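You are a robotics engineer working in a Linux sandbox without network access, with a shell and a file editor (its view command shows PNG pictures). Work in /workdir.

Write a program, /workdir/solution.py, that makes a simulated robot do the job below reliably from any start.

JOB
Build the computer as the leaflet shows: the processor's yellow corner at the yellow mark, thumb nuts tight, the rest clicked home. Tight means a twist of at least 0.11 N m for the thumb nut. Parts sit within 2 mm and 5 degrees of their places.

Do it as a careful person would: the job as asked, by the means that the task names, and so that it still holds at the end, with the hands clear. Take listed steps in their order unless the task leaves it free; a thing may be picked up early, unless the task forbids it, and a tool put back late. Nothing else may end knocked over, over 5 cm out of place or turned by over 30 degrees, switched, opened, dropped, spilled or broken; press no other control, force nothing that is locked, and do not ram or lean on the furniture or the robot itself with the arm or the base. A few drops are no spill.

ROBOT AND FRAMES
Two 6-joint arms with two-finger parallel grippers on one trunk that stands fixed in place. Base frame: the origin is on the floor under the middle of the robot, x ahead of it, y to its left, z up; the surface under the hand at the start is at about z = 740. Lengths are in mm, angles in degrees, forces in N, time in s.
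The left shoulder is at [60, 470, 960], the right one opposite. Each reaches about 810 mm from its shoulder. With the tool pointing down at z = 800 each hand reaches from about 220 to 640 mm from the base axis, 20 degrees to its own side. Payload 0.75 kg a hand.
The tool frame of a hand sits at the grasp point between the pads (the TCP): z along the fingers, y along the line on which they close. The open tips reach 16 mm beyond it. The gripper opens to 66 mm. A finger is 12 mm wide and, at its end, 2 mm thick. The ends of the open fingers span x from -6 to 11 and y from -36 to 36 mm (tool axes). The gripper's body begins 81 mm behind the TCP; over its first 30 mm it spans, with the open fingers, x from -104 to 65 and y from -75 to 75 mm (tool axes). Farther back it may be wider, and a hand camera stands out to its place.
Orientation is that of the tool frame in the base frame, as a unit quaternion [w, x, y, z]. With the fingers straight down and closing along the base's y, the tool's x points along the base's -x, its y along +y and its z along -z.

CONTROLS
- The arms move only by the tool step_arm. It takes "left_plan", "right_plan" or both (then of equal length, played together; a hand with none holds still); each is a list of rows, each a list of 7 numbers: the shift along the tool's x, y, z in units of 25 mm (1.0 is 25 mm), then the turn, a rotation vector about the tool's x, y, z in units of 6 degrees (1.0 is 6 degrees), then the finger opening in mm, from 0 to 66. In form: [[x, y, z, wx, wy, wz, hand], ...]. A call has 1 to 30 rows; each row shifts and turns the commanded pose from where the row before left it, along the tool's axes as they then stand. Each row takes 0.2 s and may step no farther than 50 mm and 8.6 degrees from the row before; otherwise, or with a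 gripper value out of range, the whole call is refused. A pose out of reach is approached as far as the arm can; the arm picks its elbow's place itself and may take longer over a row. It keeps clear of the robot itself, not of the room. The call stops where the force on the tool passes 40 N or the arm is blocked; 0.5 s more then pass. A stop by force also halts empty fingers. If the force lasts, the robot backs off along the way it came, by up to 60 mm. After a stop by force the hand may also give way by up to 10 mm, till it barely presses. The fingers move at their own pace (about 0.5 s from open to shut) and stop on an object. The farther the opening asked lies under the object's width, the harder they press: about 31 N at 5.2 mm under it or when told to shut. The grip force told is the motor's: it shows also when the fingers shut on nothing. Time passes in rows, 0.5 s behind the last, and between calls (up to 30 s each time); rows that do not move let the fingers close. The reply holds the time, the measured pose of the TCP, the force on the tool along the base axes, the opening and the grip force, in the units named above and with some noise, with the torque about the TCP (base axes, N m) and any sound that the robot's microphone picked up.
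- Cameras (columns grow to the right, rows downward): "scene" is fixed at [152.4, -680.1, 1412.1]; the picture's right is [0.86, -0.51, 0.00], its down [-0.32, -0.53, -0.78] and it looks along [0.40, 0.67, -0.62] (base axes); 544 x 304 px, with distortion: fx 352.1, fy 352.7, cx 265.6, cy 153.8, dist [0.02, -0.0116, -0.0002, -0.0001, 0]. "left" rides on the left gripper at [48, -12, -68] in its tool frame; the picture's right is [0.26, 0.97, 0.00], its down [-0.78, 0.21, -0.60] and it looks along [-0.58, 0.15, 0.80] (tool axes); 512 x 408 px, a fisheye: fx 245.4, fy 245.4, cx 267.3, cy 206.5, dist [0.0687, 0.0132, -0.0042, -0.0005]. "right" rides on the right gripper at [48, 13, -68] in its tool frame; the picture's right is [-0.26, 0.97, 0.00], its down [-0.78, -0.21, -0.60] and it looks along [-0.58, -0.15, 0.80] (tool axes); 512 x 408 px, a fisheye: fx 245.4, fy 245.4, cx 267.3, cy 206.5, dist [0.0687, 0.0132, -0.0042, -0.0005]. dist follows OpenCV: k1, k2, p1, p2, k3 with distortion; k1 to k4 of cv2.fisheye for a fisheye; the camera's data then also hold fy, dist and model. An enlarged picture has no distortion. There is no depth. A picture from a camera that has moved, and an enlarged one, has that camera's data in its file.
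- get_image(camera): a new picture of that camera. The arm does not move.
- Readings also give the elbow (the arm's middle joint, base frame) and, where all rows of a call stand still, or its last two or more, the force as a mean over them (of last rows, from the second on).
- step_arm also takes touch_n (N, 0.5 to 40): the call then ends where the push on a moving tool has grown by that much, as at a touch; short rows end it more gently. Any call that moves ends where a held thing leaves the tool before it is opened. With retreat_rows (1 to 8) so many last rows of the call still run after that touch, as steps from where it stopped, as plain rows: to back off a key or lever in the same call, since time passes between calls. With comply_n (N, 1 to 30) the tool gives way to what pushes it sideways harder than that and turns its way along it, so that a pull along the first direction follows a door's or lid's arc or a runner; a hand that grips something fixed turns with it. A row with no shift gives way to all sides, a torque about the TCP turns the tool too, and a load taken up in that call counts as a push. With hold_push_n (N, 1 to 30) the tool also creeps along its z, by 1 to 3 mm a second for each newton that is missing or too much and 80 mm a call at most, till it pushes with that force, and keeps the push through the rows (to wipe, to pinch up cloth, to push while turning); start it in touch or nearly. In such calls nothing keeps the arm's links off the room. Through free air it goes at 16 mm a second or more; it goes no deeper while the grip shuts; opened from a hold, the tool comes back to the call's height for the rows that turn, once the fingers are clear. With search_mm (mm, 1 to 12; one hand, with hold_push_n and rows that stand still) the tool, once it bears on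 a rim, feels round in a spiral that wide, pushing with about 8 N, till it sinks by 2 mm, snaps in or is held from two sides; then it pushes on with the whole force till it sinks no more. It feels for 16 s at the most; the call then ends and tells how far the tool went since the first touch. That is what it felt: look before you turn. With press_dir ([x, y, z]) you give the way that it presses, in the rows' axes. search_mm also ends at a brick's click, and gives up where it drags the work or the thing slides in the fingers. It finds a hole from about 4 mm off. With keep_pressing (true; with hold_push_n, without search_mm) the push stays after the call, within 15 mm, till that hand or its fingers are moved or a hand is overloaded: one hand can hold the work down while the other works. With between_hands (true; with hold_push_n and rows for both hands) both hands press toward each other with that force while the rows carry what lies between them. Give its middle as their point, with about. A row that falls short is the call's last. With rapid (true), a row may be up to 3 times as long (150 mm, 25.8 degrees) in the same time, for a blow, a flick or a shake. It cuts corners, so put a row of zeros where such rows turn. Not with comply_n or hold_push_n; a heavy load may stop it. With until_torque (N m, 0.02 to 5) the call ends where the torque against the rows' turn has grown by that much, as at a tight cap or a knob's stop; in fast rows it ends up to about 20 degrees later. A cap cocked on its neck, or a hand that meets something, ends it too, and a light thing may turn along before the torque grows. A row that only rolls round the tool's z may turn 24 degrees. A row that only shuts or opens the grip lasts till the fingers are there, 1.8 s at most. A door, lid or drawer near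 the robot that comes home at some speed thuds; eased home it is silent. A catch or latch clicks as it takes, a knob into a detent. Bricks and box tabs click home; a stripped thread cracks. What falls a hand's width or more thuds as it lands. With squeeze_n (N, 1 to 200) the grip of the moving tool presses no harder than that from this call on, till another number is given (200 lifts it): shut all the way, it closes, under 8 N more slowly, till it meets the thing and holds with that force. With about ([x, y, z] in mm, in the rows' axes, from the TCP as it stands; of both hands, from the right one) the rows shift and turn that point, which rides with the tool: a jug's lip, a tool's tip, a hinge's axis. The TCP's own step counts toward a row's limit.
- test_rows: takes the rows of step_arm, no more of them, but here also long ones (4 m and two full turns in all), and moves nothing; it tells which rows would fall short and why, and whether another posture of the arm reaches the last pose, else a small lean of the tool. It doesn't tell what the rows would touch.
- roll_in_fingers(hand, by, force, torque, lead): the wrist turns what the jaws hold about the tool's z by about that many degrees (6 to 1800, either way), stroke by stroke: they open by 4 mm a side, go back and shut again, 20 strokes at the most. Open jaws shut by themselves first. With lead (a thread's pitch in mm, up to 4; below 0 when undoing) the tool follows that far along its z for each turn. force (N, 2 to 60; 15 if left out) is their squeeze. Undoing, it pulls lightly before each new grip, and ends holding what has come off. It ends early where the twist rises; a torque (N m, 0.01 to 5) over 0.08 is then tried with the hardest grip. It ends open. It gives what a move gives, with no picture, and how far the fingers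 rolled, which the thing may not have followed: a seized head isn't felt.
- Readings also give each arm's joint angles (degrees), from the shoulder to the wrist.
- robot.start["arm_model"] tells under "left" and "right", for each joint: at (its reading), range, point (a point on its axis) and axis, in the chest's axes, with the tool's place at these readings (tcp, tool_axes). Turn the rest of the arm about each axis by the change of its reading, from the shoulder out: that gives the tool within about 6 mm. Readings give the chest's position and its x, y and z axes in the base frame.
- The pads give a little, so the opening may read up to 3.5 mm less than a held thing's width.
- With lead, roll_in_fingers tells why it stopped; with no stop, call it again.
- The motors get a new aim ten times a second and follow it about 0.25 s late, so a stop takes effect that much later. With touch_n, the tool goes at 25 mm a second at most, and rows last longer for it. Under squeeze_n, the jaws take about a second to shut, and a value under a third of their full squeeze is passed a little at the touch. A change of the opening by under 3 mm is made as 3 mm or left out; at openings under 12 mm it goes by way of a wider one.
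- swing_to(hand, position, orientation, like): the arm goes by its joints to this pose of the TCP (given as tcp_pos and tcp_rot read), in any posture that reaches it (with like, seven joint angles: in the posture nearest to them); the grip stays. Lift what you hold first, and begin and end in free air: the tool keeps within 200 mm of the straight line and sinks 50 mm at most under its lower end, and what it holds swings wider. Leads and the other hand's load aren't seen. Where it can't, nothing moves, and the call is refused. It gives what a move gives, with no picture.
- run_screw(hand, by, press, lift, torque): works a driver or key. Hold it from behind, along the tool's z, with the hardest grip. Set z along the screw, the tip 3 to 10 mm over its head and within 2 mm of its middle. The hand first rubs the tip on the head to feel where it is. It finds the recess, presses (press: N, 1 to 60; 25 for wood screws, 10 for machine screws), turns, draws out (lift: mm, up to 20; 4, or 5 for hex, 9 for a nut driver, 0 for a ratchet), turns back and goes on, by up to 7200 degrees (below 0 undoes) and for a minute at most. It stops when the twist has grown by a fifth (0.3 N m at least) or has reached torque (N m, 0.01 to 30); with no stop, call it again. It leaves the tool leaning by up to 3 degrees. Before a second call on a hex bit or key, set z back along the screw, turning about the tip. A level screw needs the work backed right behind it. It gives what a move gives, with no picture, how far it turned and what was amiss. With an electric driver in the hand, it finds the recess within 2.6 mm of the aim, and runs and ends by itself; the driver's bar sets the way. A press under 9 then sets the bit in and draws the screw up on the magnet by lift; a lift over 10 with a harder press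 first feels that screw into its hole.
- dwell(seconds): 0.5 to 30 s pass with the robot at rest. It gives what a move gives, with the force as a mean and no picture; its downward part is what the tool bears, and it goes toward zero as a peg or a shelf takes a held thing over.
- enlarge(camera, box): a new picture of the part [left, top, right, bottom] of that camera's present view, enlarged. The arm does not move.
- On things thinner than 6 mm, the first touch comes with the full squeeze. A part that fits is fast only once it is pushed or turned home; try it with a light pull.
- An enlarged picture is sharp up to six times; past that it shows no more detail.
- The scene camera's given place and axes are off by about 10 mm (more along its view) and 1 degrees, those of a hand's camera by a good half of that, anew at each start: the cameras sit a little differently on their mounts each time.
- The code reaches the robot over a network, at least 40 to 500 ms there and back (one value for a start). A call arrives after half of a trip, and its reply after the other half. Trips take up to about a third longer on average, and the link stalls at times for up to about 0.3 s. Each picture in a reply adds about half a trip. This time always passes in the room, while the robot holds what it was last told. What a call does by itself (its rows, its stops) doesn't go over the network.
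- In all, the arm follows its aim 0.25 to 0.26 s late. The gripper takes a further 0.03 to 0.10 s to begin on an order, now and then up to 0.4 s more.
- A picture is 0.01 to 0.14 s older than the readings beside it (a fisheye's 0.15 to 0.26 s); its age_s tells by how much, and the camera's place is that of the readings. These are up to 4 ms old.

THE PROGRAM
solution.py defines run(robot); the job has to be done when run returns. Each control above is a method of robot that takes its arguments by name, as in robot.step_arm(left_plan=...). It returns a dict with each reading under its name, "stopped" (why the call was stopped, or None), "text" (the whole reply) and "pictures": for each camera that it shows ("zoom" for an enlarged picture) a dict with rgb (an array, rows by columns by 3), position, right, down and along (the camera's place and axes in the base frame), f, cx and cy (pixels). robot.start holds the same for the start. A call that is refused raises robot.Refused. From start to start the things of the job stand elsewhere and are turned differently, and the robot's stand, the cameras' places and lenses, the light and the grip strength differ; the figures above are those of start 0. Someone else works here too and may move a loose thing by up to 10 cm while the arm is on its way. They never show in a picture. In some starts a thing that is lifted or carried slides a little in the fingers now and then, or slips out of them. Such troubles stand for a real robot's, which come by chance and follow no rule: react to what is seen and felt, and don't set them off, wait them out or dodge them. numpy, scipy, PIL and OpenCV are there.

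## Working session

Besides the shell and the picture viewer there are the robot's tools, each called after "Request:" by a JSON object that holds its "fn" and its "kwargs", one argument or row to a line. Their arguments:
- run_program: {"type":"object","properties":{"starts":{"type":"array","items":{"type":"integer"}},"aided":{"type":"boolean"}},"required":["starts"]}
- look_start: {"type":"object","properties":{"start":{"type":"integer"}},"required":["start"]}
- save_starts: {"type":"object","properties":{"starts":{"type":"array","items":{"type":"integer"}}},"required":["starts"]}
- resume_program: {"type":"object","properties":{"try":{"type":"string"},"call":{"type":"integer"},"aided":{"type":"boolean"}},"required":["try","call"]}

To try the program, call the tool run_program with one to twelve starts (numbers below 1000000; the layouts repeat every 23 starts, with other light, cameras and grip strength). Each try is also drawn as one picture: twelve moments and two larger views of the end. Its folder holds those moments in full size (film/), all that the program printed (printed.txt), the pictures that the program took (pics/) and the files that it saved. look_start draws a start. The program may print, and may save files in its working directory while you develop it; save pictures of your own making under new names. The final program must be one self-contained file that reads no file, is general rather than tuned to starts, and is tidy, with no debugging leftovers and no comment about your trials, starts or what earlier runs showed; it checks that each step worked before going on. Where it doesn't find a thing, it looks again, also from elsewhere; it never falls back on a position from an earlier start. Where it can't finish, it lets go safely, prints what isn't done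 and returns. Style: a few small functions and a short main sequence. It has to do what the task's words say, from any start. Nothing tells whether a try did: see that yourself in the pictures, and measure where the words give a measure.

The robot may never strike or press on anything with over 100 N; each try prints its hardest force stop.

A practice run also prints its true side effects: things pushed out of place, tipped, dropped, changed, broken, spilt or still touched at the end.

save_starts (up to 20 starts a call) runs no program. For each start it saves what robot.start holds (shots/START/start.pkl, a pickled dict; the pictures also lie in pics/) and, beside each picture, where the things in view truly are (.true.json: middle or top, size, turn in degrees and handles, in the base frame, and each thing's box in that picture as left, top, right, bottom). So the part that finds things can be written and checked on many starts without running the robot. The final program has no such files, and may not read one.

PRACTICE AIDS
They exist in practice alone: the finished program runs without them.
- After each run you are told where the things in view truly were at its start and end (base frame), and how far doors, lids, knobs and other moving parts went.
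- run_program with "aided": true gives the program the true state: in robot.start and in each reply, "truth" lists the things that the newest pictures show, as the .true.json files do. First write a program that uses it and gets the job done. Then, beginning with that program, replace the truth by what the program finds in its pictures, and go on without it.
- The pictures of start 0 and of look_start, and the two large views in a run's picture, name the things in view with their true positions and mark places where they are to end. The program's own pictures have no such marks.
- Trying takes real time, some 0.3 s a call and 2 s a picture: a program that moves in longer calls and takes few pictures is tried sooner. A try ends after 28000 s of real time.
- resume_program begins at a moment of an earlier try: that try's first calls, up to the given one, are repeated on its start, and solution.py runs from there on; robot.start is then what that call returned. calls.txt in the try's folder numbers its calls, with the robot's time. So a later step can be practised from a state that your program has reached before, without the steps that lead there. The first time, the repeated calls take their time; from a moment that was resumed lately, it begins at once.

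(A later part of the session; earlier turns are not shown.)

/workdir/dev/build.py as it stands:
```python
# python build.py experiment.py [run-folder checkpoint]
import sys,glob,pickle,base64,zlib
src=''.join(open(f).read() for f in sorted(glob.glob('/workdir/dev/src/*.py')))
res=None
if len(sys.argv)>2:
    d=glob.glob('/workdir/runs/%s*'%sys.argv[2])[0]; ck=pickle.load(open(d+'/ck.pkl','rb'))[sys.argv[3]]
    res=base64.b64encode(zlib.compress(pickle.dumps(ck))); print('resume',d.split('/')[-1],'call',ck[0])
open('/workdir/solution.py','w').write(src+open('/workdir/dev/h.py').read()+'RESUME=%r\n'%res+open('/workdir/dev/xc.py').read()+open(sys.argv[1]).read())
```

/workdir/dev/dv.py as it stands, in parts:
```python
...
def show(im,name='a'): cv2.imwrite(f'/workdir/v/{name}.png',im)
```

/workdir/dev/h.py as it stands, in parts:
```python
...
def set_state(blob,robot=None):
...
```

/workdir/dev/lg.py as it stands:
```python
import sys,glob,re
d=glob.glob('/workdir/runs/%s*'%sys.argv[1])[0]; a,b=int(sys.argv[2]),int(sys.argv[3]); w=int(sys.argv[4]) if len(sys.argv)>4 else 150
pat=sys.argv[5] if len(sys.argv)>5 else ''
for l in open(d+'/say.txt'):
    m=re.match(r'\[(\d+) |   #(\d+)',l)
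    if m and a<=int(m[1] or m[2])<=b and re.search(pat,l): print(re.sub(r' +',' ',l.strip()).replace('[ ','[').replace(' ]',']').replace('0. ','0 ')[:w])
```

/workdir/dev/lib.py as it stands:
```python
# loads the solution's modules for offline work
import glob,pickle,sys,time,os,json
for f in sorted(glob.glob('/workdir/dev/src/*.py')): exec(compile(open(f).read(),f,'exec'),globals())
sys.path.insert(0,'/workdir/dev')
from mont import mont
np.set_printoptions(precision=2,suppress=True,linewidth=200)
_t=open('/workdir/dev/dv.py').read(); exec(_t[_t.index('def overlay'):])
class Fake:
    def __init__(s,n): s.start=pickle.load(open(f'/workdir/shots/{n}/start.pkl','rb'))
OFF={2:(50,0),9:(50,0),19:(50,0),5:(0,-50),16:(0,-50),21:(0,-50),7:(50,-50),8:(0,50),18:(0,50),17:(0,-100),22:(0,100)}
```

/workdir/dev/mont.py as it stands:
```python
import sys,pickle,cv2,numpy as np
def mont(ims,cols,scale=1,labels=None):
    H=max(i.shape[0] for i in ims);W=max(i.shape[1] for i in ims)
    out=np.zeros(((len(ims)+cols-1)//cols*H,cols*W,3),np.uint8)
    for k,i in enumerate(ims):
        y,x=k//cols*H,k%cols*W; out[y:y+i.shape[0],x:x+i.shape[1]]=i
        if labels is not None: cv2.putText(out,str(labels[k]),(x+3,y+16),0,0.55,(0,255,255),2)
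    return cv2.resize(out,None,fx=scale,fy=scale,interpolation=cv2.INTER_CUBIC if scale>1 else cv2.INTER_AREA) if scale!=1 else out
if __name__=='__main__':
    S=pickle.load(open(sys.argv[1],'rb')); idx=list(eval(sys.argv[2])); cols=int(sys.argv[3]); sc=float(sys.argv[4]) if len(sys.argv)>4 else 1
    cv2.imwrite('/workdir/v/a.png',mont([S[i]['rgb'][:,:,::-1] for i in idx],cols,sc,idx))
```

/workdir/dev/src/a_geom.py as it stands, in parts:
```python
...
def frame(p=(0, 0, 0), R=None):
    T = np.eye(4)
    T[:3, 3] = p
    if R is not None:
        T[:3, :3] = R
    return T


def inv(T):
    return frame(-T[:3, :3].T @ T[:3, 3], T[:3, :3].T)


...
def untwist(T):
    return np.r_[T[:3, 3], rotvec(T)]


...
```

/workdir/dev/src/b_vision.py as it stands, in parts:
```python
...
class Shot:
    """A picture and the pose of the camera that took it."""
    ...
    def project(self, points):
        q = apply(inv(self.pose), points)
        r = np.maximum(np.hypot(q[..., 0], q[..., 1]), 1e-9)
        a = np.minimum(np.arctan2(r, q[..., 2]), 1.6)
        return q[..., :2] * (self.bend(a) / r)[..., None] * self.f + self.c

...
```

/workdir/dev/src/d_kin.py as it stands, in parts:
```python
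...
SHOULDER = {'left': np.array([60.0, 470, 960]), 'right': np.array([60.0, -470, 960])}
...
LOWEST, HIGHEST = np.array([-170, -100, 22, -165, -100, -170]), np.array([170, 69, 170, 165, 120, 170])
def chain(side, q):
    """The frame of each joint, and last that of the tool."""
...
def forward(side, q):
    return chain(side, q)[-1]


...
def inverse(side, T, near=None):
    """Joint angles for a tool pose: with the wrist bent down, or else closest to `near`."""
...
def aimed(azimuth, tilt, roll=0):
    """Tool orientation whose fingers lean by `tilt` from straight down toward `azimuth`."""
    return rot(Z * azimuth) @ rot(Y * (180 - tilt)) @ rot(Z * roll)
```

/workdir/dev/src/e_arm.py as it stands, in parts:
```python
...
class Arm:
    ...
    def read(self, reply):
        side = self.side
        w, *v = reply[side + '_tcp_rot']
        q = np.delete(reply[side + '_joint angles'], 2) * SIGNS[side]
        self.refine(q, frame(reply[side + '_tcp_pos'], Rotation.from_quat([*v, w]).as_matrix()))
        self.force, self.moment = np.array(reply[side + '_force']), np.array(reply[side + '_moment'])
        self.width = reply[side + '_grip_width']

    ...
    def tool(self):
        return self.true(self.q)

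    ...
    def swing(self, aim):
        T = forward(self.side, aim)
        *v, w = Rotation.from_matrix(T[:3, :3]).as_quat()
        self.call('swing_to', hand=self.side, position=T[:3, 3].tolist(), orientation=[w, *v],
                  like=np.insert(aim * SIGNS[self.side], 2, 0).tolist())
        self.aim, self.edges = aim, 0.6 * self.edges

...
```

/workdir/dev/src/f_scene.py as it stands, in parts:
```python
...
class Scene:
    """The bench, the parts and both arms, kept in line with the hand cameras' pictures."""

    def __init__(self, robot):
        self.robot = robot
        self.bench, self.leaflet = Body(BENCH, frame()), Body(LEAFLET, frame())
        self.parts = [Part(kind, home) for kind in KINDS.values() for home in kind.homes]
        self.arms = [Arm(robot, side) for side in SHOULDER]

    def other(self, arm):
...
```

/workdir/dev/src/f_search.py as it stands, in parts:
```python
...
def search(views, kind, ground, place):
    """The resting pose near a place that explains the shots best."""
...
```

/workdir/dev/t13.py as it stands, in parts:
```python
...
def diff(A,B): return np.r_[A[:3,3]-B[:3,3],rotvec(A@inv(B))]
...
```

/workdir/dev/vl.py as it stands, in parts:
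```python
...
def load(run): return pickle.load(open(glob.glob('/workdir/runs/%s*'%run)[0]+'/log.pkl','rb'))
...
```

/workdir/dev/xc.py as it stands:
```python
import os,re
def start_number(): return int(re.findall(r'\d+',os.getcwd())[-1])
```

```bash
cd /workdir/dev; grep -H "leant" ../runs/042*/say.txt | sed -E 's/.*start([0-9]+).say.txt: *(#[0-9]+).*(wrist leant[^|]*).*/\1 \2 \3/'; cat > st.py <<'E'
import sys
ARG=sys.argv[:]; __name__='x'
exec(open('/workdir/dev/vl.py').read())
for a in ARG[1:]:
    run,lo,hi,k=a.split(':')
    for e in load('%s_start%s'%tuple(run.split('/'))):
        if int(lo)<=e[0]<=int(hi):
            arm=set_state(e[3]).arms[int(k)]; T=forward(arm.side,arm.q)
            print(run,e[0],e[1],'q',arm.q.round(0),'lead',(arm.aim-arm.q).round(1),'tcp',T[:3,3].round(0),'wrist',(T@[0,0,-200,1])[:3].round(0))
E
python st.py 042/164:656:672:1 042/164:703:717:1 042/181:265:282:1 042/169:261:275:0 042/175:676:690:0 042/166:870:880:1 042/171:884:890:1 042/165:1660:1677:1 042/175:1740:1751:1
```

```text
175 #731 wrist leant on something, up to 12 N 
175 #732 wrist leant on something, up to 7 N 
175 #733 wrist leant on something, up to 8 N 
175 #734 wrist leant on something, up to 7 N 
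175 #735 wrist leant on something, up to 6 N 
175 #736 wrist leant on something, up to 5 N 
175 #737 wrist leant on something, up to 4 N 
175 #738 wrist leant on something, up to 7 N 
175 #739 wrist leant on something, up to 9 N 
175 #740 wrist leant on something, up to 11 N 
042/164 656 pick q [ 66.  25. 122. -91.  36. -20.] lead [  3.1   0.5   6.  -26.6  -4.4 -10.5] tcp [ 344. -124.  818.] wrist [ 200. -156.  953.]
042/164 661 pick q [ 66.  28. 121. -85.  38. -12.] lead [  3.8   2.8   8.2 -40.2  -3.4 -11.3] tcp [ 342. -133.  799.] wrist [ 201. -150.  940.]
042/164 672 trouble q [ 67.  32. 118. -85.  38.  -9.] lead [  3.6   3.    9.7 -43.3  -1.4 -10. ] tcp [ 342. -125.  777.] wrist [ 203. -140.  920.]
042/164 703 pick q [  65.   13.  136. -122.   19.  -39.] lead [ 3.9 12.8 -8.2  4.3 13.9  9.5] tcp [ 278. -123.  836.] wrist [ 176. -215.  981.]
042/164 707 pick q [  64.   12.  138. -133.   16.  -32.] lead [  6.1  19.5 -11.4   9.8  20.4  10.3] tcp [ 270. -127.  833.] wrist [ 179. -226.  982.]
042/164 717 trouble q [  60.    4.  138. -124.    2.  -51.] lead [ 10.3  31.2 -12.1  -4.3  36.8  34.1] tcp [ 261. -133.  863.] wrist [ 194. -239. 1019.]
042/181 265 pick q [ 61.  18. 129. -91.  22. -51.] lead [  2.2  -0.3   5.5 -27.6  -6.6 -18.6] tcp [ 322. -142.  819.] wrist [ 209. -196.  975.]
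042/181 270 pick q [ 61.  20. 128. -84.  24. -32.] lead [  3.7   3.1   7.4 -50.9  -6.7 -22.5] tcp [ 330. -157.  810.] wrist [ 215. -195.  969.]
042/181 282 trouble q [ 61.  22. 127. -78.  25. -21.] lead [  4.    5.3   8.2 -62.9  -4.7 -27.9] tcp [ 327. -162.  793.] wrist [ 218. -189.  958.]
042/169 261 pick q [-66.  18. 132.  71.  57.  26.] lead [-9.9  7.1  0.9 12.7 -3.5  4.6] tcp [331. 253. 844.] wrist [183. 195. 966.]
042/169 265 pick q [-67.  24. 130.  74.  55.  20.] lead [-10.    7.3   0.8  13.3  -2.8   4. ] tcp [330. 245. 815.] wrist [182. 189. 937.]
042/169 275 trouble q [-66.  27. 131.  75.  54.  16.] lead [-10.9   9.1   1.3  17.5  -2.4   4.5] tcp [328. 255. 799.] wrist [184. 196. 924.]
042/175 676 pick q [ -76.   26.  128.   80.   51. -140.] lead [-0.1 -0.1 -0.5  0.7  0.1 -0.3] tcp [293. 172. 806.] wrist [138. 164. 932.]
042/175 680 pick q [ -75.   30.  127.   84.   49. -144.] lead [ 0.5 -0.4 -0.2  0.9 -0.1 -0.7] tcp [294. 169. 783.] wrist [141. 164. 910.]
042/175 690 trouble q [ -75.   31.  127.   86.   48. -146.] lead [ 0.6  3.1 -0.8  2.4 -0.6 -3.6] tcp [296. 164. 778.] wrist [142. 163. 906.]
042/166 871 study q [ 49.  24. 141. -39.  72.  59.] lead [ 43.3  27.7  19.4 -41.1   1.4 -27.2] tcp [ 234. -450.  820.] wrist [ 227. -276.  919.]
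042/166 877 study q [ 46.  24. 141. -34.  71.  56.] lead [-117.    19.9    7.8  102.5    3.8  -67.4] tcp [ 220. -459.  817.] wrist [ 237. -288.  920.]
042/166 877 trouble q [ 46.  24. 141. -34.  71.  56.] lead [-117.    19.9    7.8  102.5    3.8  -67.4] tcp [ 220. -459.  817.] wrist [ 237. -288.  920.]
042/171 887 study q [-58.  30. 144.  55.  78.   6.] lead [-10.7  16.8   6.9  11.6  -9.2 -19.2] tcp [ 262. -490.  840.] wrist [ 185. -668.  891.]
042/171 887 trouble q [-58.  30. 144.  55.  78.   6.] lead [-10.7  16.8   6.9  11.6  -9.2 -19.2] tcp [ 262. -490.  840.] wrist [ 185. -668.  891.]
042/165 1661 study q [-2. 42. 92. 30. 94. 30.] lead [-0.1 -0.6 -0.7  0.3  0.4 -0. ] tcp [ 395. -380.  821.] wrist [ 521. -484.  937.]
042/165 1667 study q [-24.  32. 157.  95.  68.  -8.] lead [-0.4  0.1 -0.6 -0.7  0.6 -0.3] tcp [ 286. -368.  812.] wrist [ 207. -536.  887.]
042/165 1671 build q [-24.  32. 157.  95.  68.  -8.] lead [-0.4  0.1 -0.6 -0.7  0.6 -0.3] tcp [ 286. -368.  812.] wrist [ 207. -536.  887.]
042/165 1674 post q [-24.  32. 157.  95.  68.  -8.] lead [-0.4  0.1 -0.6 -0.7  0.6 -0.3] tcp [ 286. -368.  812.] wrist [ 207. -536.  887.]
042/165 1676 trouble q [-24.  32. 157.  95.  68.  -8.] lead [ -0.3 -14.8   2.9  -4.8  -1.2  12.8] tcp [ 286. -368.  812.] wrist [ 208. -536.  887.]
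042/175 1742 study q [-37.  24. 158.  81.  67.  -2.] lead [-1.4 -0.9  1.7  1.3 -0.4 -1.4] tcp [ 280. -409.  831.] wrist [ 194. -572.  909.]
042/175 1746 build q [-37.  24. 158.  81.  67.  -2.] lead [-1.4 -0.9  1.7  1.3 -0.4 -1.4] tcp [ 280. -409.  831.] wrist [ 194. -572.  909.]
042/175 1749 post q [-37.  24. 158.  81.  67.  -2.] lead [-1.4 -0.9  1.7  1.3 -0.4 -1.4] tcp [ 280. -409.  831.] wrist [ 194. -572.  909.]
042/175 1751 trouble q [-37.  24. 158.  80.  68.  -0.] lead [-0.6 -1.2  1.1  1.  -0.2 -0.4] tcp [ 278. -407.  835.] wrist [ 195. -572.  911.]
```

View /workdir/runs/042_start166/film.png

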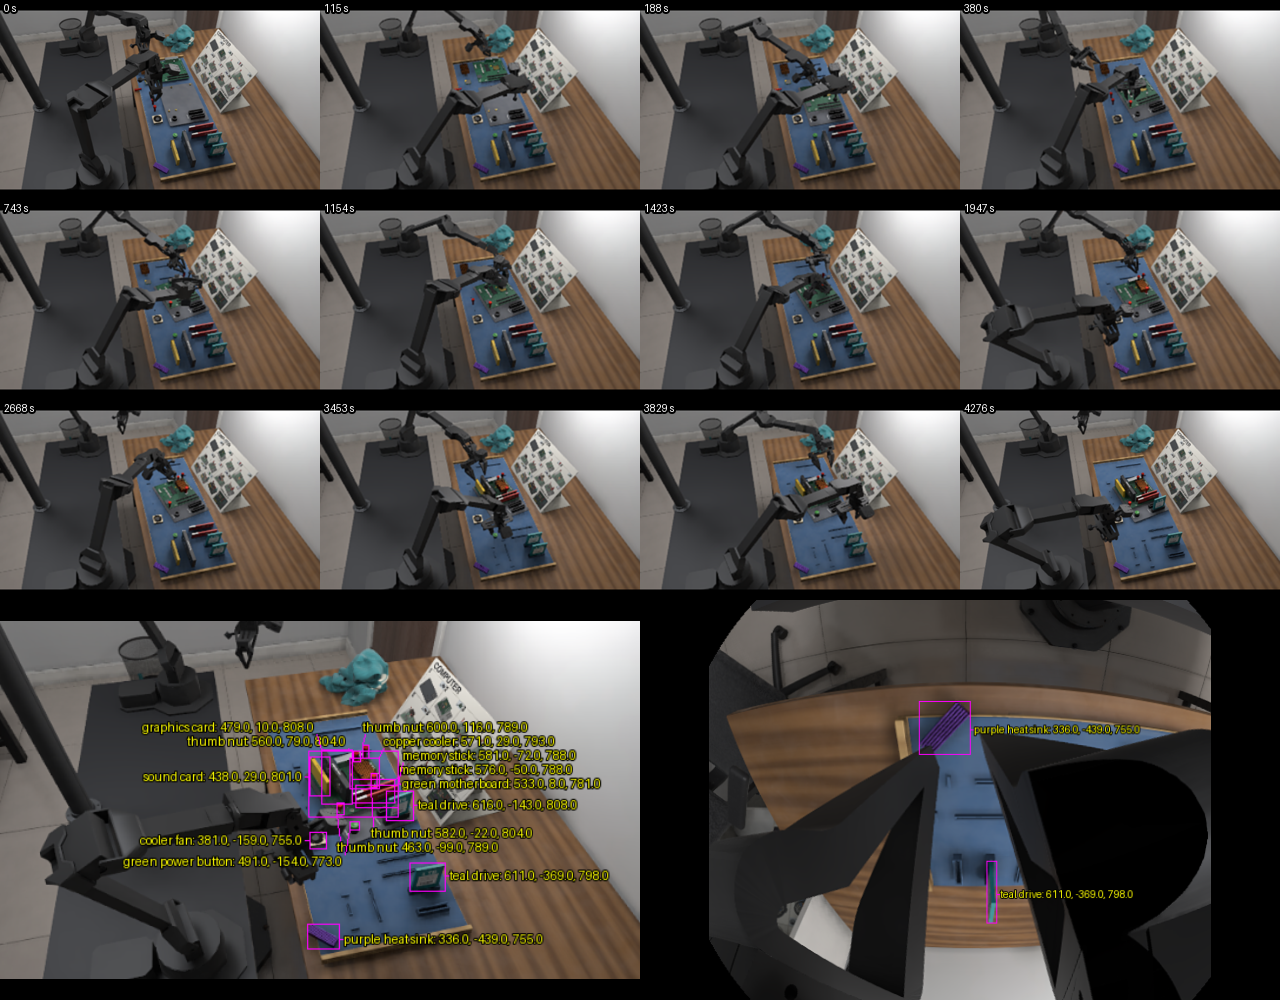

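```bash
cd /workdir/dev; cat > t52.py <<'E'
exec(open('lib.py').read())
ims=[]
for n in (1,2):
    r=Fake(n); p=r.start['pictures']['scene']
    T=frame(p['position'],np.array([p['right'],p['down'],p['along']]).T)
    s=Shot(p,T); s.rgb=(255*(s.rgb/255.)**.55).astype(np.uint8)
    im=cv2.resize(s.rgb[:,:,::-1],None,fx=2.6,fy=2.6,interpolation=cv2.INTER_CUBIC)
    if n==1:
        for side in SHOULDER:
            for z in range(760,961,50):
                u=(s.project(np.array([60,SHOULDER[side][1],z]))*2.6).astype(int); cv2.circle(im,tuple(u),2,(0,255,255),-1); cv2.putText(im,str(z),tuple(u),0,.35,(0,255,255))
    ims.append(im[:,:1000])
show(ims[0])
print(r.start['text'][-900:] if 'text' in r.start else r.start.keys())
E
python t52.py
```

```text
time_s: 0.0
left_tcp_pos: [345.4, 74.6, 1001.0]
left_tcp_rot: [-0.007, 0.002, 1.0, 0.01]
left_force: [0.4, 0.6, -0.1]
left_moment: [0.01, 0.04, -0.03]
left_grip_width: 66.0
left_grasp_force: 0.0
left_joint angles: [54.2, 27.7, 0.0, 61.7, 0.0, 91.9, 54.0]
left_elbow: [172.9, 313.9, 1197.8]
right_tcp_pos: [282.8, -754.7, 984.4]
right_tcp_rot: [-0.01, 0.001, 1.0, 0.01]
right_force: [-0.5, -0.5, -0.1]
right_moment: [0.01, -0.01, 0.02]
right_grip_width: 66.0
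right_grasp_force: 0.0
right_joint angles: [-51.9, 3.1, 0.0, 100.8, -0.2, 77.6, -51.7]
right_elbow: [107.0, -529.9, 1255.9]
chest position: [0.2, -0.1, 960.0]
chest axes: [[1.0, 0.0, 0.0], [0.0, 1.0, 0.0], [0.0, 0.0, 1.0]]
```

View /workdir/v/a.png

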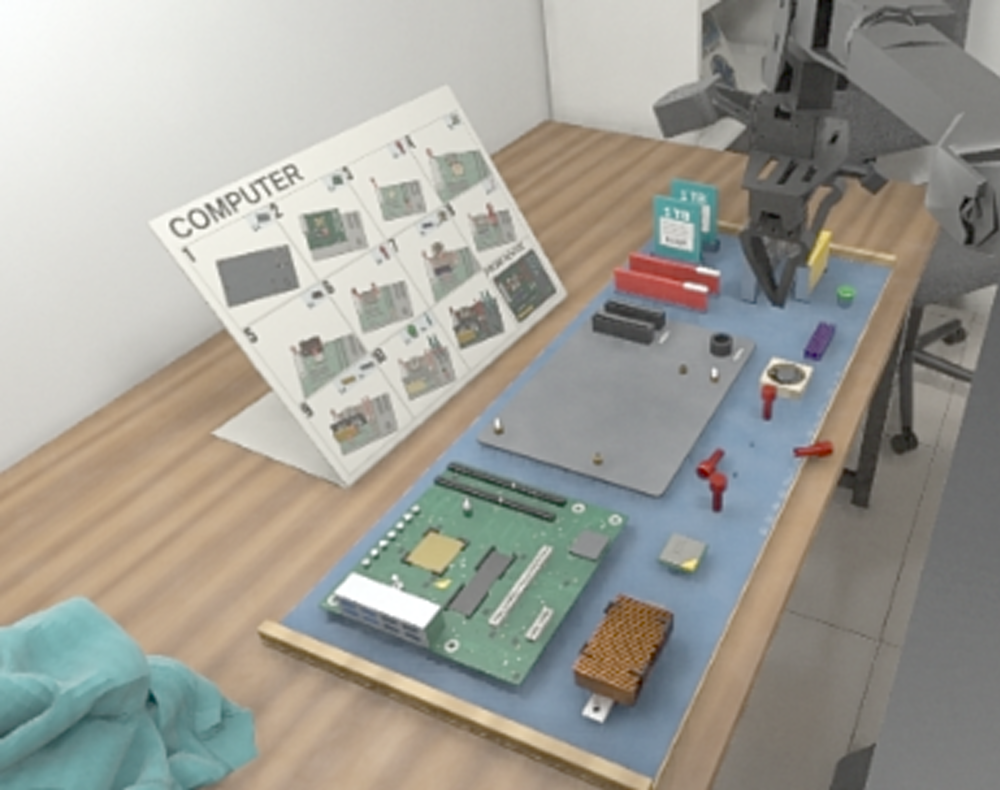

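```bash
cd /workdir/dev; cat > x9.py <<'E'
def experiment(scene):
    rng=np.random.default_rng(start_number()); out=[]
    while time.time()-T0<300:
        arm=scene.arms[rng.integers(2)]; s=np.sign(SHOULDER[arm.side][1])
        R=aimed(rng.uniform(-180,180),rng.uniform(0,68),rng.choice([0,180])+rng.normal()*20)
        if rng.random()<.5: a=np.array([rng.uniform(200,400),s*rng.uniform(-150,620),rng.uniform(930,1000)]); b=a*[1,1,0]+[0,0,745]
        else: a=np.array([rng.uniform(400,450),s*rng.uniform(-150,620),rng.uniform(750,950)]); b=a-[250,0,0]
        qs=[inverse(arm.side,frame(p,R)) for p in np.linspace(a,b,21)]
        ok=[(q>LOWEST+2).all() and (q<HIGHEST-2).all() and q[4]>10 for q in qs]+[False]; qs=qs[:ok.index(False)]
        if len(qs)<6 or np.abs(np.diff(qs,axis=0)).max()>30: continue
        W=np.array([forward(arm.side,q)@[0,0,-200,1] for q in qs]+[forward(arm.side,q)[:,3] for q in qs])
        if not ((W[:,0]<290)&(W[:,2]<1020)).any(): continue
        path=list(np.linspace(arm.q,qs[0],10))+qs[1:]
        rows=[[*(untwist(inv(forward(arm.side,p))@forward(arm.side,q))/[25,25,25,6,6,6]).round(6).tolist(),60.] for p,q in zip(path,path[1:])]
        try: t=scene.robot._r.test_rows(**{arm.side+'_plan':rows})['text']
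        except Exception as e: t='EXC %s'%e
        out.append((arm.side,np.array(path[1:]),t))
    pickle.dump(out,open('body.pkl','wb')); print(len(out))
T0=time.time(); WALL=1000
E
python build.py x9.py; cat t16.out | cut -c1-150 | awk 'NR<=42' | python -c "
import sys,re
for l in sys.stdin:
    s=re.findall(r'(?:True|False) ([01]\.\d+)',l)
    if not s or min(map(float,s))<.62: print(l.strip())"
```

```text
Traceback (most recent call last):
File "/workdir/dev/t16.py", line 6, in <module>
G.append([untwist(inv(forward(a.side,a.q)@EYES[a.side])@camera_pose(r.start['pictures'][a.side])) for a in sc.arms])
^^^^^^^^^^^
NameError: name 'camera_pose' is not defined
```

Request:
{"fn": "run_program", "kwargs": {
  "starts": [1,3,4]
}}

```text
start 1: the program ran to its end; ended at 614 s after 2485 calls; force stops 0; side effects: none; picture: runs/043_start1/film.png
truly, at the start (base frame, mm): green motherboard middle [550.0, 270.0, 775.0], turned -90.0 degrees; processor middle [385.0, 190.0, 760.0], turned -90.0 degrees; copper cooler middle [385.0, 310.0, 766.0], turned -90.0 degrees; thumb nut middle [380.0, 115.0, 769.0], turned -90.0 degrees; thumb nut middle [407.0, 62.0, 756.0], turned -94.0 degrees; thumb nut middle [316.0, -3.0, 753.0], turned -134.0 degrees; thumb nut middle [380.0, -41.0, 769.0], turned -90.0 degrees; cooler fan middle [380.0, -110.0, 755.0], turned -90.0 degrees; purple heat sink middle [365.0, -205.0, 755.0], turned -90.0 degrees; memory stick middle [590.0, -215.0, 768.0], turned -90.0 degrees; memory stick middle [590.0, -260.0, 768.0], turned -90.0 degrees; graphics card middle [480.0, -338.0, 787.0], turned -90.0 degrees; sound card middle [415.0, -341.0, 780.0], turned -90.0 degrees; teal drive middle [610.0, -320.0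, 798.0], turned -90.0 degrees; teal drive middle [610.0, -380.0, 798.0], turned -90.0 degrees; green power button middle [360.0, -310.0, 761.0], turned -90.0 degrees
truly, at the end (base frame, mm): green motherboard middle [550.0, 270.0, 775.0], turned -90.0 degrees; processor middle [385.0, 190.0, 760.0], turned -90.0 degrees; copper cooler middle [385.0, 310.0, 766.0], turned -90.0 degrees; thumb nut middle [380.0, 115.0, 769.0], turned -90.0 degrees; thumb nut middle [407.0, 62.0, 756.0], turned -94.0 degrees; thumb nut middle [316.0, -3.0, 753.0], turned -134.0 degrees; thumb nut middle [380.0, -41.0, 769.0], turned -90.0 degrees; cooler fan middle [380.0, -110.0, 755.0], turned -90.0 degrees; purple heat sink middle [365.0, -205.0, 755.0], turned -90.0 degrees; memory stick middle [590.0, -215.0, 768.0], turned -90.0 degrees; memory stick middle [590.0, -260.0, 768.0], turned -90.0 degrees; graphics card middle [480.0, -338.0, 787.0], turned -90.0 degrees; sound card middle [415.0, -341.0, 780.0], turned -90.0 degrees; teal drive middle [610.0, -320.0, 798.0], turned -90.0 degrees; teal drive middle [610.0, -380.0, 798.0], turned -90.0 degrees; green power button middle [360.0, -310.0, 761.0], turned -90.0 degrees
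2485

start 3: the program ran to its end; ended at 909 s after 1936 calls; force stops 0; side effects: none; picture: runs/043_start3/film.png
truly, at the start (base frame, mm): green motherboard middle [550.0, 270.0, 775.0], turned -90.0 degrees; processor middle [385.0, 190.0, 760.0], turned -90.0 degrees; copper cooler middle [385.0, 310.0, 766.0], turned -90.0 degrees; thumb nut middle [298.0, 126.0, 748.0], turned 175.0 degrees; thumb nut middle [326.0, 43.0, 756.0], turned -133.0 degrees; thumb nut middle [301.0, -6.0, 748.0], turned 174.0 degrees; thumb nut middle [317.0, -83.0, 753.0], turned -160.0 degrees; cooler fan middle [380.0, -110.0, 755.0], turned -90.0 degrees; purple heat sink middle [365.0, -205.0, 755.0], turned -90.0 degrees; memory stick middle [590.0, -215.0, 768.0], turned -90.0 degrees; memory stick middle [590.0, -260.0, 768.0], turned -90.0 degrees; graphics card middle [480.0, -337.0, 787.0], turned -90.0 degrees; sound card middle [415.0, -341.0, 780.0], turned -90.0 degrees; teal drive middle [610.0, -320.0, 798.0], turned -90.0 degrees; teal drive middle [610.0, -380.0, 798.0], turned -90.0 degrees; green power button middle [360.0, -310.0, 761.0], turned -90.0 degrees
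truly, at the end (base frame, mm): green motherboard middle [550.0, 270.0, 775.0], turned -90.0 degrees; processor middle [385.0, 190.0, 760.0], turned -90.0 degrees; copper cooler middle [385.0, 310.0, 766.0], turned -90.0 degrees; thumb nut middle [298.0, 126.0, 748.0], turned 175.0 degrees; thumb nut middle [326.0, 43.0, 756.0], turned -133.0 degrees; thumb nut middle [301.0, -6.0, 748.0], turned 174.0 degrees; thumb nut middle [317.0, -83.0, 753.0], turned -160.0 degrees; cooler fan middle [380.0, -110.0, 755.0], turned -90.0 degrees; purple heat sink middle [365.0, -205.0, 755.0], turned -90.0 degrees; memory stick middle [590.0, -215.0, 768.0], turned -90.0 degrees; memory stick middle [590.0, -260.0, 768.0], turned -90.0 degrees; graphics card middle [480.0, -337.0, 787.0], turned -90.0 degrees; sound card middle [415.0, -341.0, 780.0], turned -90.0 degrees; teal drive middle [610.0, -320.0, 798.0], turned -90.0 degrees; teal drive middle [610.0, -380.0, 798.0], turned -90.0 degrees; green power button middle [360.0, -310.0, 761.0], turned -90.0 degrees
1936

start 4: the program ran to its end; ended at 788 s after 2164 calls; force stops 0; side effects: none; picture: runs/043_start4/film.png
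truly, at the start (base frame, mm): green motherboard middle [550.0, 270.0, 775.0], turned -90.0 degrees; processor middle [385.0, 190.0, 760.0], turned -90.0 degrees; copper cooler middle [352.0, 339.0, 766.0], turned -176.0 degrees; thumb nut middle [380.0, 115.0, 769.0], turned -90.0 degrees; thumb nut middle [386.0, 42.0, 756.0], turned 179.0 degrees; thumb nut middle [380.0, 11.0, 769.0], turned -90.0 degrees; thumb nut middle [380.0, -41.0, 769.0], turned -90.0 degrees; cooler fan middle [380.0, -110.0, 755.0], turned -90.0 degrees; purple heat sink middle [307.0, 76.0, 752.0], turned 81.0 degrees; memory stick middle [590.0, -215.0, 768.0], turned -90.0 degrees; memory stick middle [590.0, -260.0, 768.0], turned -90.0 degrees; graphics card middle [480.0, -337.0, 787.0], turned -90.0 degrees; sound card middle [415.0, -341.0, 780.0], turned -90.0 degrees; teal drive middle [610.0, -320.0, 798.0], turned -90.0 degrees; teal drive middle [610.0, -380.0, 798.0], turned -90.0 degrees; green power button middle [360.0, -310.0, 761.0], turned -90.0 degrees
truly, at the end (base frame, mm): green motherboard middle [550.0, 270.0, 775.0], turned -90.0 degrees; processor middle [385.0, 190.0, 760.0], turned -90.0 degrees; copper cooler middle [352.0, 339.0, 766.0], turned -176.0 degrees; thumb nut middle [380.0, 115.0, 769.0], turned -90.0 degrees; thumb nut middle [386.0, 42.0, 756.0], turned 179.0 degrees; thumb nut middle [380.0, 11.0, 769.0], turned -90.0 degrees; thumb nut middle [380.0, -41.0, 769.0], turned -90.0 degrees; cooler fan middle [380.0, -110.0, 755.0], turned -90.0 degrees; purple heat sink middle [307.0, 76.0, 752.0], turned 81.0 degrees; memory stick middle [590.0, -215.0, 768.0], turned -90.0 degrees; memory stick middle [590.0, -260.0, 768.0], turned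 -90.0 degrees; graphics card middle [480.0, -337.0, 787.0], turned -90.0 degrees; sound card middle [415.0, -341.0, 780.0], turned -90.0 degrees; teal drive middle [610.0, -320.0, 798.0], turned -90.0 degrees; teal drive middle [610.0, -380.0, 798.0], turned -90.0 degrees; green power button middle [360.0, -310.0, 761.0], turned -90.0 degrees
2164
```

```bash
cd /workdir/dev; cat > t53.py <<'E'
exec(open('lib.py').read())
import re,collections
D=sum([pickle.load(open(f,'rb')) for f in glob.glob('/workdir/runs/043*/body.pkl')],[])
c=collections.Counter(re.sub(r'\d+(\.\d+)?','N',t)[:150].replace('left','S').replace('right','S') for _,_,t in D)
for k,v in c.most_common(8): print(v,repr(k))
print([t for _,_,t in D if 'body' in t][0][:900])
E
python t53.py
```

```text
3418 'every row is in reach'
240 "S hand would fall short: row N, N, N (row N: the arm would meet the robot's body; short by N mm and N degrees; no clear posture reaches the last p"
218 "S hand would fall short: row N, N, N, N (row N: the arm would meet the robot's body; short by N mm and N degrees; no clear posture reaches the last"
216 "S hand would fall short: row N, N, N (row N: the arm would meet the robot's body; short by N mm and N degrees; no clear posture reaches the last po"
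209 "S hand would fall short: row N, N (row N: the arm would meet the robot's body; short by N mm and N degrees; no clear posture reaches the last pose "
198 "S hand would fall short: row N, N, N, N, N (row N: the arm would meet the robot's body; short by N mm and N degrees; no clear posture reaches the l"
187 "S hand would fall short: row N, N, N, N (row N: the arm would meet the robot's body; short by N mm and N degrees; no clear posture reaches the las"
186 "S hand would fall short: row N, N (row N: the arm would meet the robot's body; short by N mm and N degrees; no clear posture reaches the last pose"
right hand would fall short: row 24, 25, 26, 27, 28, 29 (row 24: the arm would meet the robot's body; short by 4.0 mm and 0.0 degrees; no clear posture reaches the last pose from here)
```

```bash
cd /workdir/dev; cat > t54.py <<'E'
exec(open('lib.py').read())
import re
from scipy.optimize import minimize
D=sum([pickle.load(open(f,'rb')) for f in glob.glob('/workdir/runs/043*/body.pkl')],[])
S=[]
for side,qs,t in D:
    m=re.search(r"row (\d+): the arm would meet the robot's body; short by ([\d.]+) mm",t)
    if t.startswith('every'): S.append((side,qs[-1],0))
    elif m and int(m[1])>10 and t.split('short: row ')[1].startswith(m[1]): n=int(m[1])-1; S+= [(side,qs[n],1),(side,qs[n-1],0)]
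y=np.array([s[2] for s in S]); F=np.array([chain(s[0],s[1]) for s in S]); F[:,:,1,:]*=np.array([1 if s[0]=='left' else -1 for s in S])[:,None,None]
pickle.dump((F,y),open('bodyF.pkl','wb')); print(len(y),y.sum())
im=np.full((800,1500,3),255,np.uint8)
for f,b in zip(F,y):
    if not b: continue
    for k,p in enumerate((f[3][:3,3],(f[6]@[0,0,-100,1])[:3])):
        c=(0,0,255) if abs(p[1]-470)<170 else (255,0,0)
        cv2.circle(im,(int(p[0]*1.5)+k*500,int((1100-p[2])*2)),1,c,-1)
    p=f[3][:3,3]; cv2.circle(im,(int(p[0])+1050,int(750-p[1])),1,(0,int(np.clip((p[2]-850)*2,0,255)),0),-1)
for x in range(0,330,50):
    for k in (0,500): cv2.putText(im,str(x),(int(x*1.5)+k,12),0,.4,(0,0,0))
    cv2.putText(im,str(x),(x+1050,12),0,.4,(0,0,0))
for z in range(750,1100,50): cv2.putText(im,str(z),(0,(1100-z)*2),0,.4,(0,0,0))
for z in range(0,750,100): cv2.putText(im,str(z),(1020,750-z),0,.4,(0,0,0))
show(cv2.resize(im,None,fx=.8,fy=.8,interpolation=cv2.INTER_AREA))
E
rm -f ../v/a.png; python t54.py
```

```text
9514 3048
```

View /workdir/v/a.png

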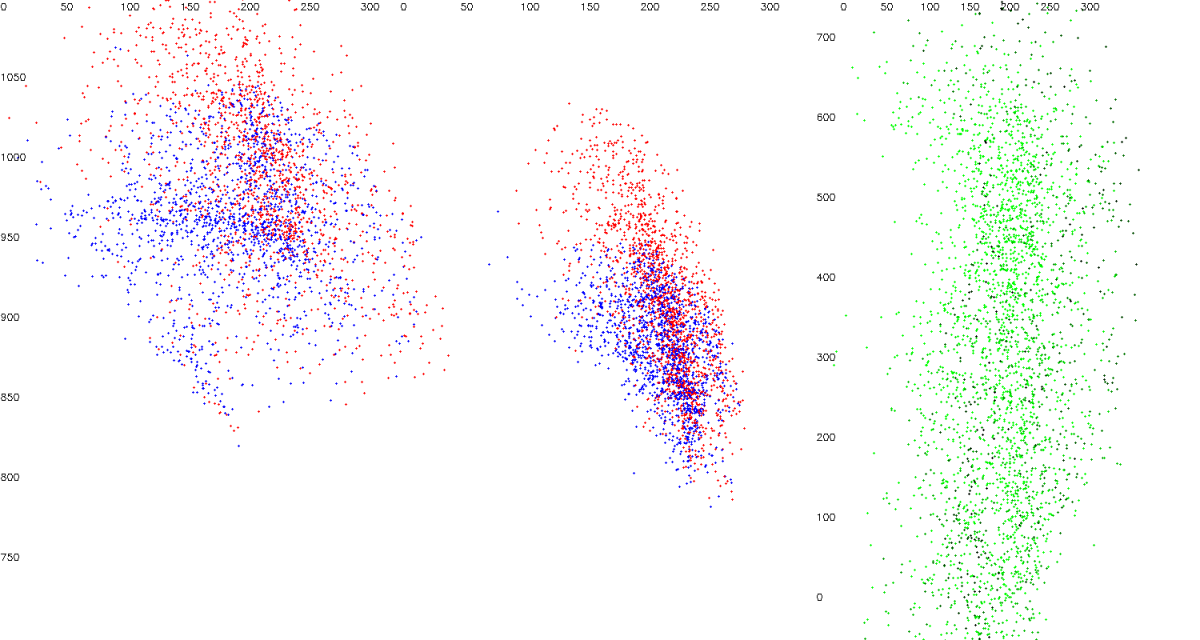

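```bash
cd /workdir/dev; cat > t55.py <<'E'
import numpy as np,pickle
from scipy.optimize import least_squares
np.set_printoptions(precision=0,suppress=True,linewidth=200)
F,y=pickle.load(open('bodyF.pkl','rb')); T=F[:,6]
def parts(p):
    xf,zt,rb,zb=p[:4]; B=p[4:].reshape(-1,4)
    B=np.vstack([B,B[B[:,1]!=0]*[1,-1,1,1]]) if 0 else B
    P=np.einsum('nij,kj->nki',T[:,:3,:3],B[:,:3])+T[:,None,:3,3]
    d=np.stack([P[...,0]-xf,P[...,2]-zt],-1); d1=np.linalg.norm(np.maximum(d,0),axis=-1)+np.minimum(d.max(-1),0)
    d=np.stack([np.hypot(P[...,0]-60,P[...,1]-470)-rb,P[...,2]-zb],-1); d2=np.linalg.norm(np.maximum(d,0),axis=-1)+np.minimum(d.max(-1),0)
    return np.stack([d1,d2],-1)-B[:,3:]
def clear(p): return parts(p).min((1,2))
B0=np.array([(0,0,-200,40),(0,0,-150,45),(-65,0,-118,45),(0,48,-92,36),(0,-48,-92,36),(48,0,-72,24),(70,0,-100,24),(0,35,-10,20),(0,-35,-10,20)],float)
p0=np.r_[170,860,80,960,B0.ravel()]
def res(p): c=clear(p); return np.r_[np.where(y,np.maximum(c+1,0),np.maximum(1-c,0)),0.3*(p-p0)[4:]]
r=least_squares(res,p0,loss='soft_l1',f_scale=5,max_nfev=40,diff_step=None,x_scale=1); p=r.x
c=clear(p); print(p[:4]); print(p[4:].reshape(-1,4))
print('bad: clearance pct',np.percentile(c[y==1],[50,90,97,99,100]),'good:',np.percentile(c[y==0],[0,1,3,10]))
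w=parts(p)[y==1].reshape((y==1).sum(),-1).argmin(1); print(np.bincount(w,minlength=2*len(B0)).reshape(-1,2).T)
for k in np.argsort(-c*y)[:10]: print(c[k].round(),T[k,:3,3],F[k,3,:3,3],F[k,2,:3,3],(T[k,:3,0]*10))
E
python t55.py
```

```text
[162. 823.  90. 903.]
[[   1.   -0. -196.   38.]
 [  -1.    2. -149.   49.]
 [ -85.    0. -114.   38.]
 [  -1.   33.  -66.   51.]
 [   0.  -46.  -88.   44.]
 [  -1.  -30.  -47.   45.]
 [  54.    1.  -86.   20.]
 [   2.   29.   -2.   29.]
 [   1.  -32.    1.   24.]]
bad: clearance pct [-4.  3.  9. 19. 43.] good: [-60.  -8.  -5.  -1.]
[[ 28  53 447 418 146 337 126 404 334]
 [  9   0 144 171 115 134  35  85  62]]
43.0 [247. 481. 947.] [ 134.  413. 1097.] [ -89.  585. 1201.] [ 8. -1.  6.]
42.0 [196. 392. 939.] [ 121.  459. 1112.] [-171.  512. 1156.] [ 7. -5.  5.]
36.0 [215. 447. 918.] [ 149.  466. 1106.] [-138.  479. 1193.] [ 9. -2.  3.]
35.0 [173. 278. 927.] [  -9.  294. 1008.] [  48.  439. 1264.] [4. 1. 9.]
34.0 [201. 511. 940.] [ 127.  483. 1123.] [-165.  425. 1162.] [7. 6. 4.]
34.0 [214. 513. 918.] [ 147.  487. 1104.] [-134.  432. 1193.] [8. 5. 4.]
33.0 [239. 453. 909.] [ 154.  477. 1088.] [-121.  457. 1207.] [ 8. -3.  4.]
33.0 [200. 499. 935.] [ 123.  511. 1119.] [-124.  350. 1173.] [ 9. -0.  4.]
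31.0 [214. 505. 916.] [ 128.  535. 1094.] [ -74.  342. 1204.] [ 9. -1.  4.]
30.0 [186. 442. 949.] [ 139.  594. 1069.] [  11.  393. 1252.] [-6.  4. -7.]
```

```bash
cd /workdir/dev; cat > t56.py <<'E'
import sys
ARG=sys.argv[:]; __name__='x'
exec(open('/workdir/dev/vl.py').read())
B=np.array([(0,0,-196,38),(0,0,-150,49),(-85,0,-114,38),(0,46,-88,44),(0,-46,-88,44),(54,0,-86,22),(0,31,-47,45),(0,-31,-47,45),(0,30,0,27),(0,-30,0,27)],float)
def cl(T,s=1):
    P=np.einsum('...ij,kj->...ki',T[...,:3,:3],B[:,:3])+T[...,None,:3,3]
    o=[]
    for d in (np.stack([P[...,0]-162,P[...,2]-823],-1),np.stack([np.hypot(P[...,0]-60,abs(P[...,1])-470)-90,P[...,2]-903],-1)):
        o.append(np.linalg.norm(np.maximum(d,0),axis=-1)+np.minimum(d.max(-1),0)-B[:,3])
    return np.minimum(*o)
F,y=pickle.load(open('bodyF.pkl','rb')); c=cl(F[:,6]).min(1)
near=np.linalg.norm(F[:,3,:3,3]-[60,470,960],axis=1)
for lim in (0,180,200,220,240): k=near>lim; print(lim,np.percentile(c[(y==1)&k],[50,90,97,99,100]),np.percentile(c[(y==0)&k],[0,1,3,10]))
for e in load('042_start175'):
    if 676<=e[0]<=790 and e[1] in('pick','trouble'):
        sc=set_state(e[3]); arm=sc.arms[0]; T=forward(arm.side,arm.q); print(e[0],e[1],cl(T).round(0),T[:3,3],arm.tool[:3,3],T[:3,0])
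for q3 in (140,145,150,155,160): print(q3,np.linalg.norm(chain('left',[0,0,q3,0,0,0])[3][:3,3]-[60,470,960]))
E
python t56.py; python lg.py 042_start175 714 742 150 'INSTALL|grasp|gripped'
```

```text
0 [-5.06  2.54  7.3  17.58 43.09] [-59.64  -8.6   -5.07  -1.01]
180 [-5.27  1.52  4.19  7.   32.17] [-59.64  -8.08  -4.66  -0.69]
200 [-5.38  1.22  3.66  6.06 16.78] [-59.64  -7.72  -4.35  -0.37]
220 [-5.51  0.89  3.42  5.32 16.78] [-54.33  -7.51  -4.37  -0.28]
240 [-5.71  0.67  3.36  5.24 16.78] [-46.17  -7.3   -4.29  -0.34]
676 pick [ 68.  30. 116.  33.  26.   9.  52.  49. 105. 103.] [293.32 171.58 805.58] [-215.33  183.46   54.87] [-0.63  0.09 -0.77]
680 pick [ 47.   9. 101.  26.  20.  10.  53.  50. 107. 104.] [294.34 168.57 782.59] [-214.65  180.25   31.66] [-0.64  0.1  -0.76]
690 trouble [ 42.   5.  99.  26.  20.  11.  54.  51. 108. 105.] [295.71 164.16 777.67] [-213.18  176.37   26.9 ] [-0.64  0.09 -0.76]
726 pick [ 70.  32. 121.  38.  32.  14.  57.  55. 110. 109.] [298.2  159.66 804.4 ] [-210.25  170.98   53.95] [-0.65  0.08 -0.76]
730 pick [ 46.   9. 104.  29.  26.  14.  57.  55. 111. 109.] [299.03 162.37 780.56] [-209.65  173.71   29.63] [-0.64  0.08 -0.76]
740 trouble [ 43.   8. 103.  30.  27.  17.  59.  57. 113. 111.] [301.12 155.47 778.19] [-207.51  167.24   27.43] [-0.64  0.07 -0.76]
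774 pick [116.  76.  -2.  62.  64. 139.  69.  68. 108. 107.] [296.62 155.36 800.06] [-207.9   166.3    51.88] [ 0.88 -0.01  0.48]
778 pick [116.  76.  -2.  63.  64. 139.  69.  68. 108. 107.] [296.82 154.77 800.08] [-207.6   165.31   51.69] [ 0.88 -0.01  0.48]
788 trouble [115.  75.  -2.  60.  62. 137.  66.  66. 106. 104.] [293.93 155.08 799.27] [-210.78  166.2    50.96] [ 0.88 -0.01  0.47]
140 262.3973212273696
145 238.33040875351833
150 213.8116631963772
155 188.8884743865231
160 163.60945393913084
[739 1335s] at grasp False [1.47 -3.04 15.07 -0.39 -0.35 0.1]
[740 1336s] gripped 0.0 [2.64 -6.75 17.54 -0.99 -0.54 0.04] [-0.8 -0.7 6.3]
```

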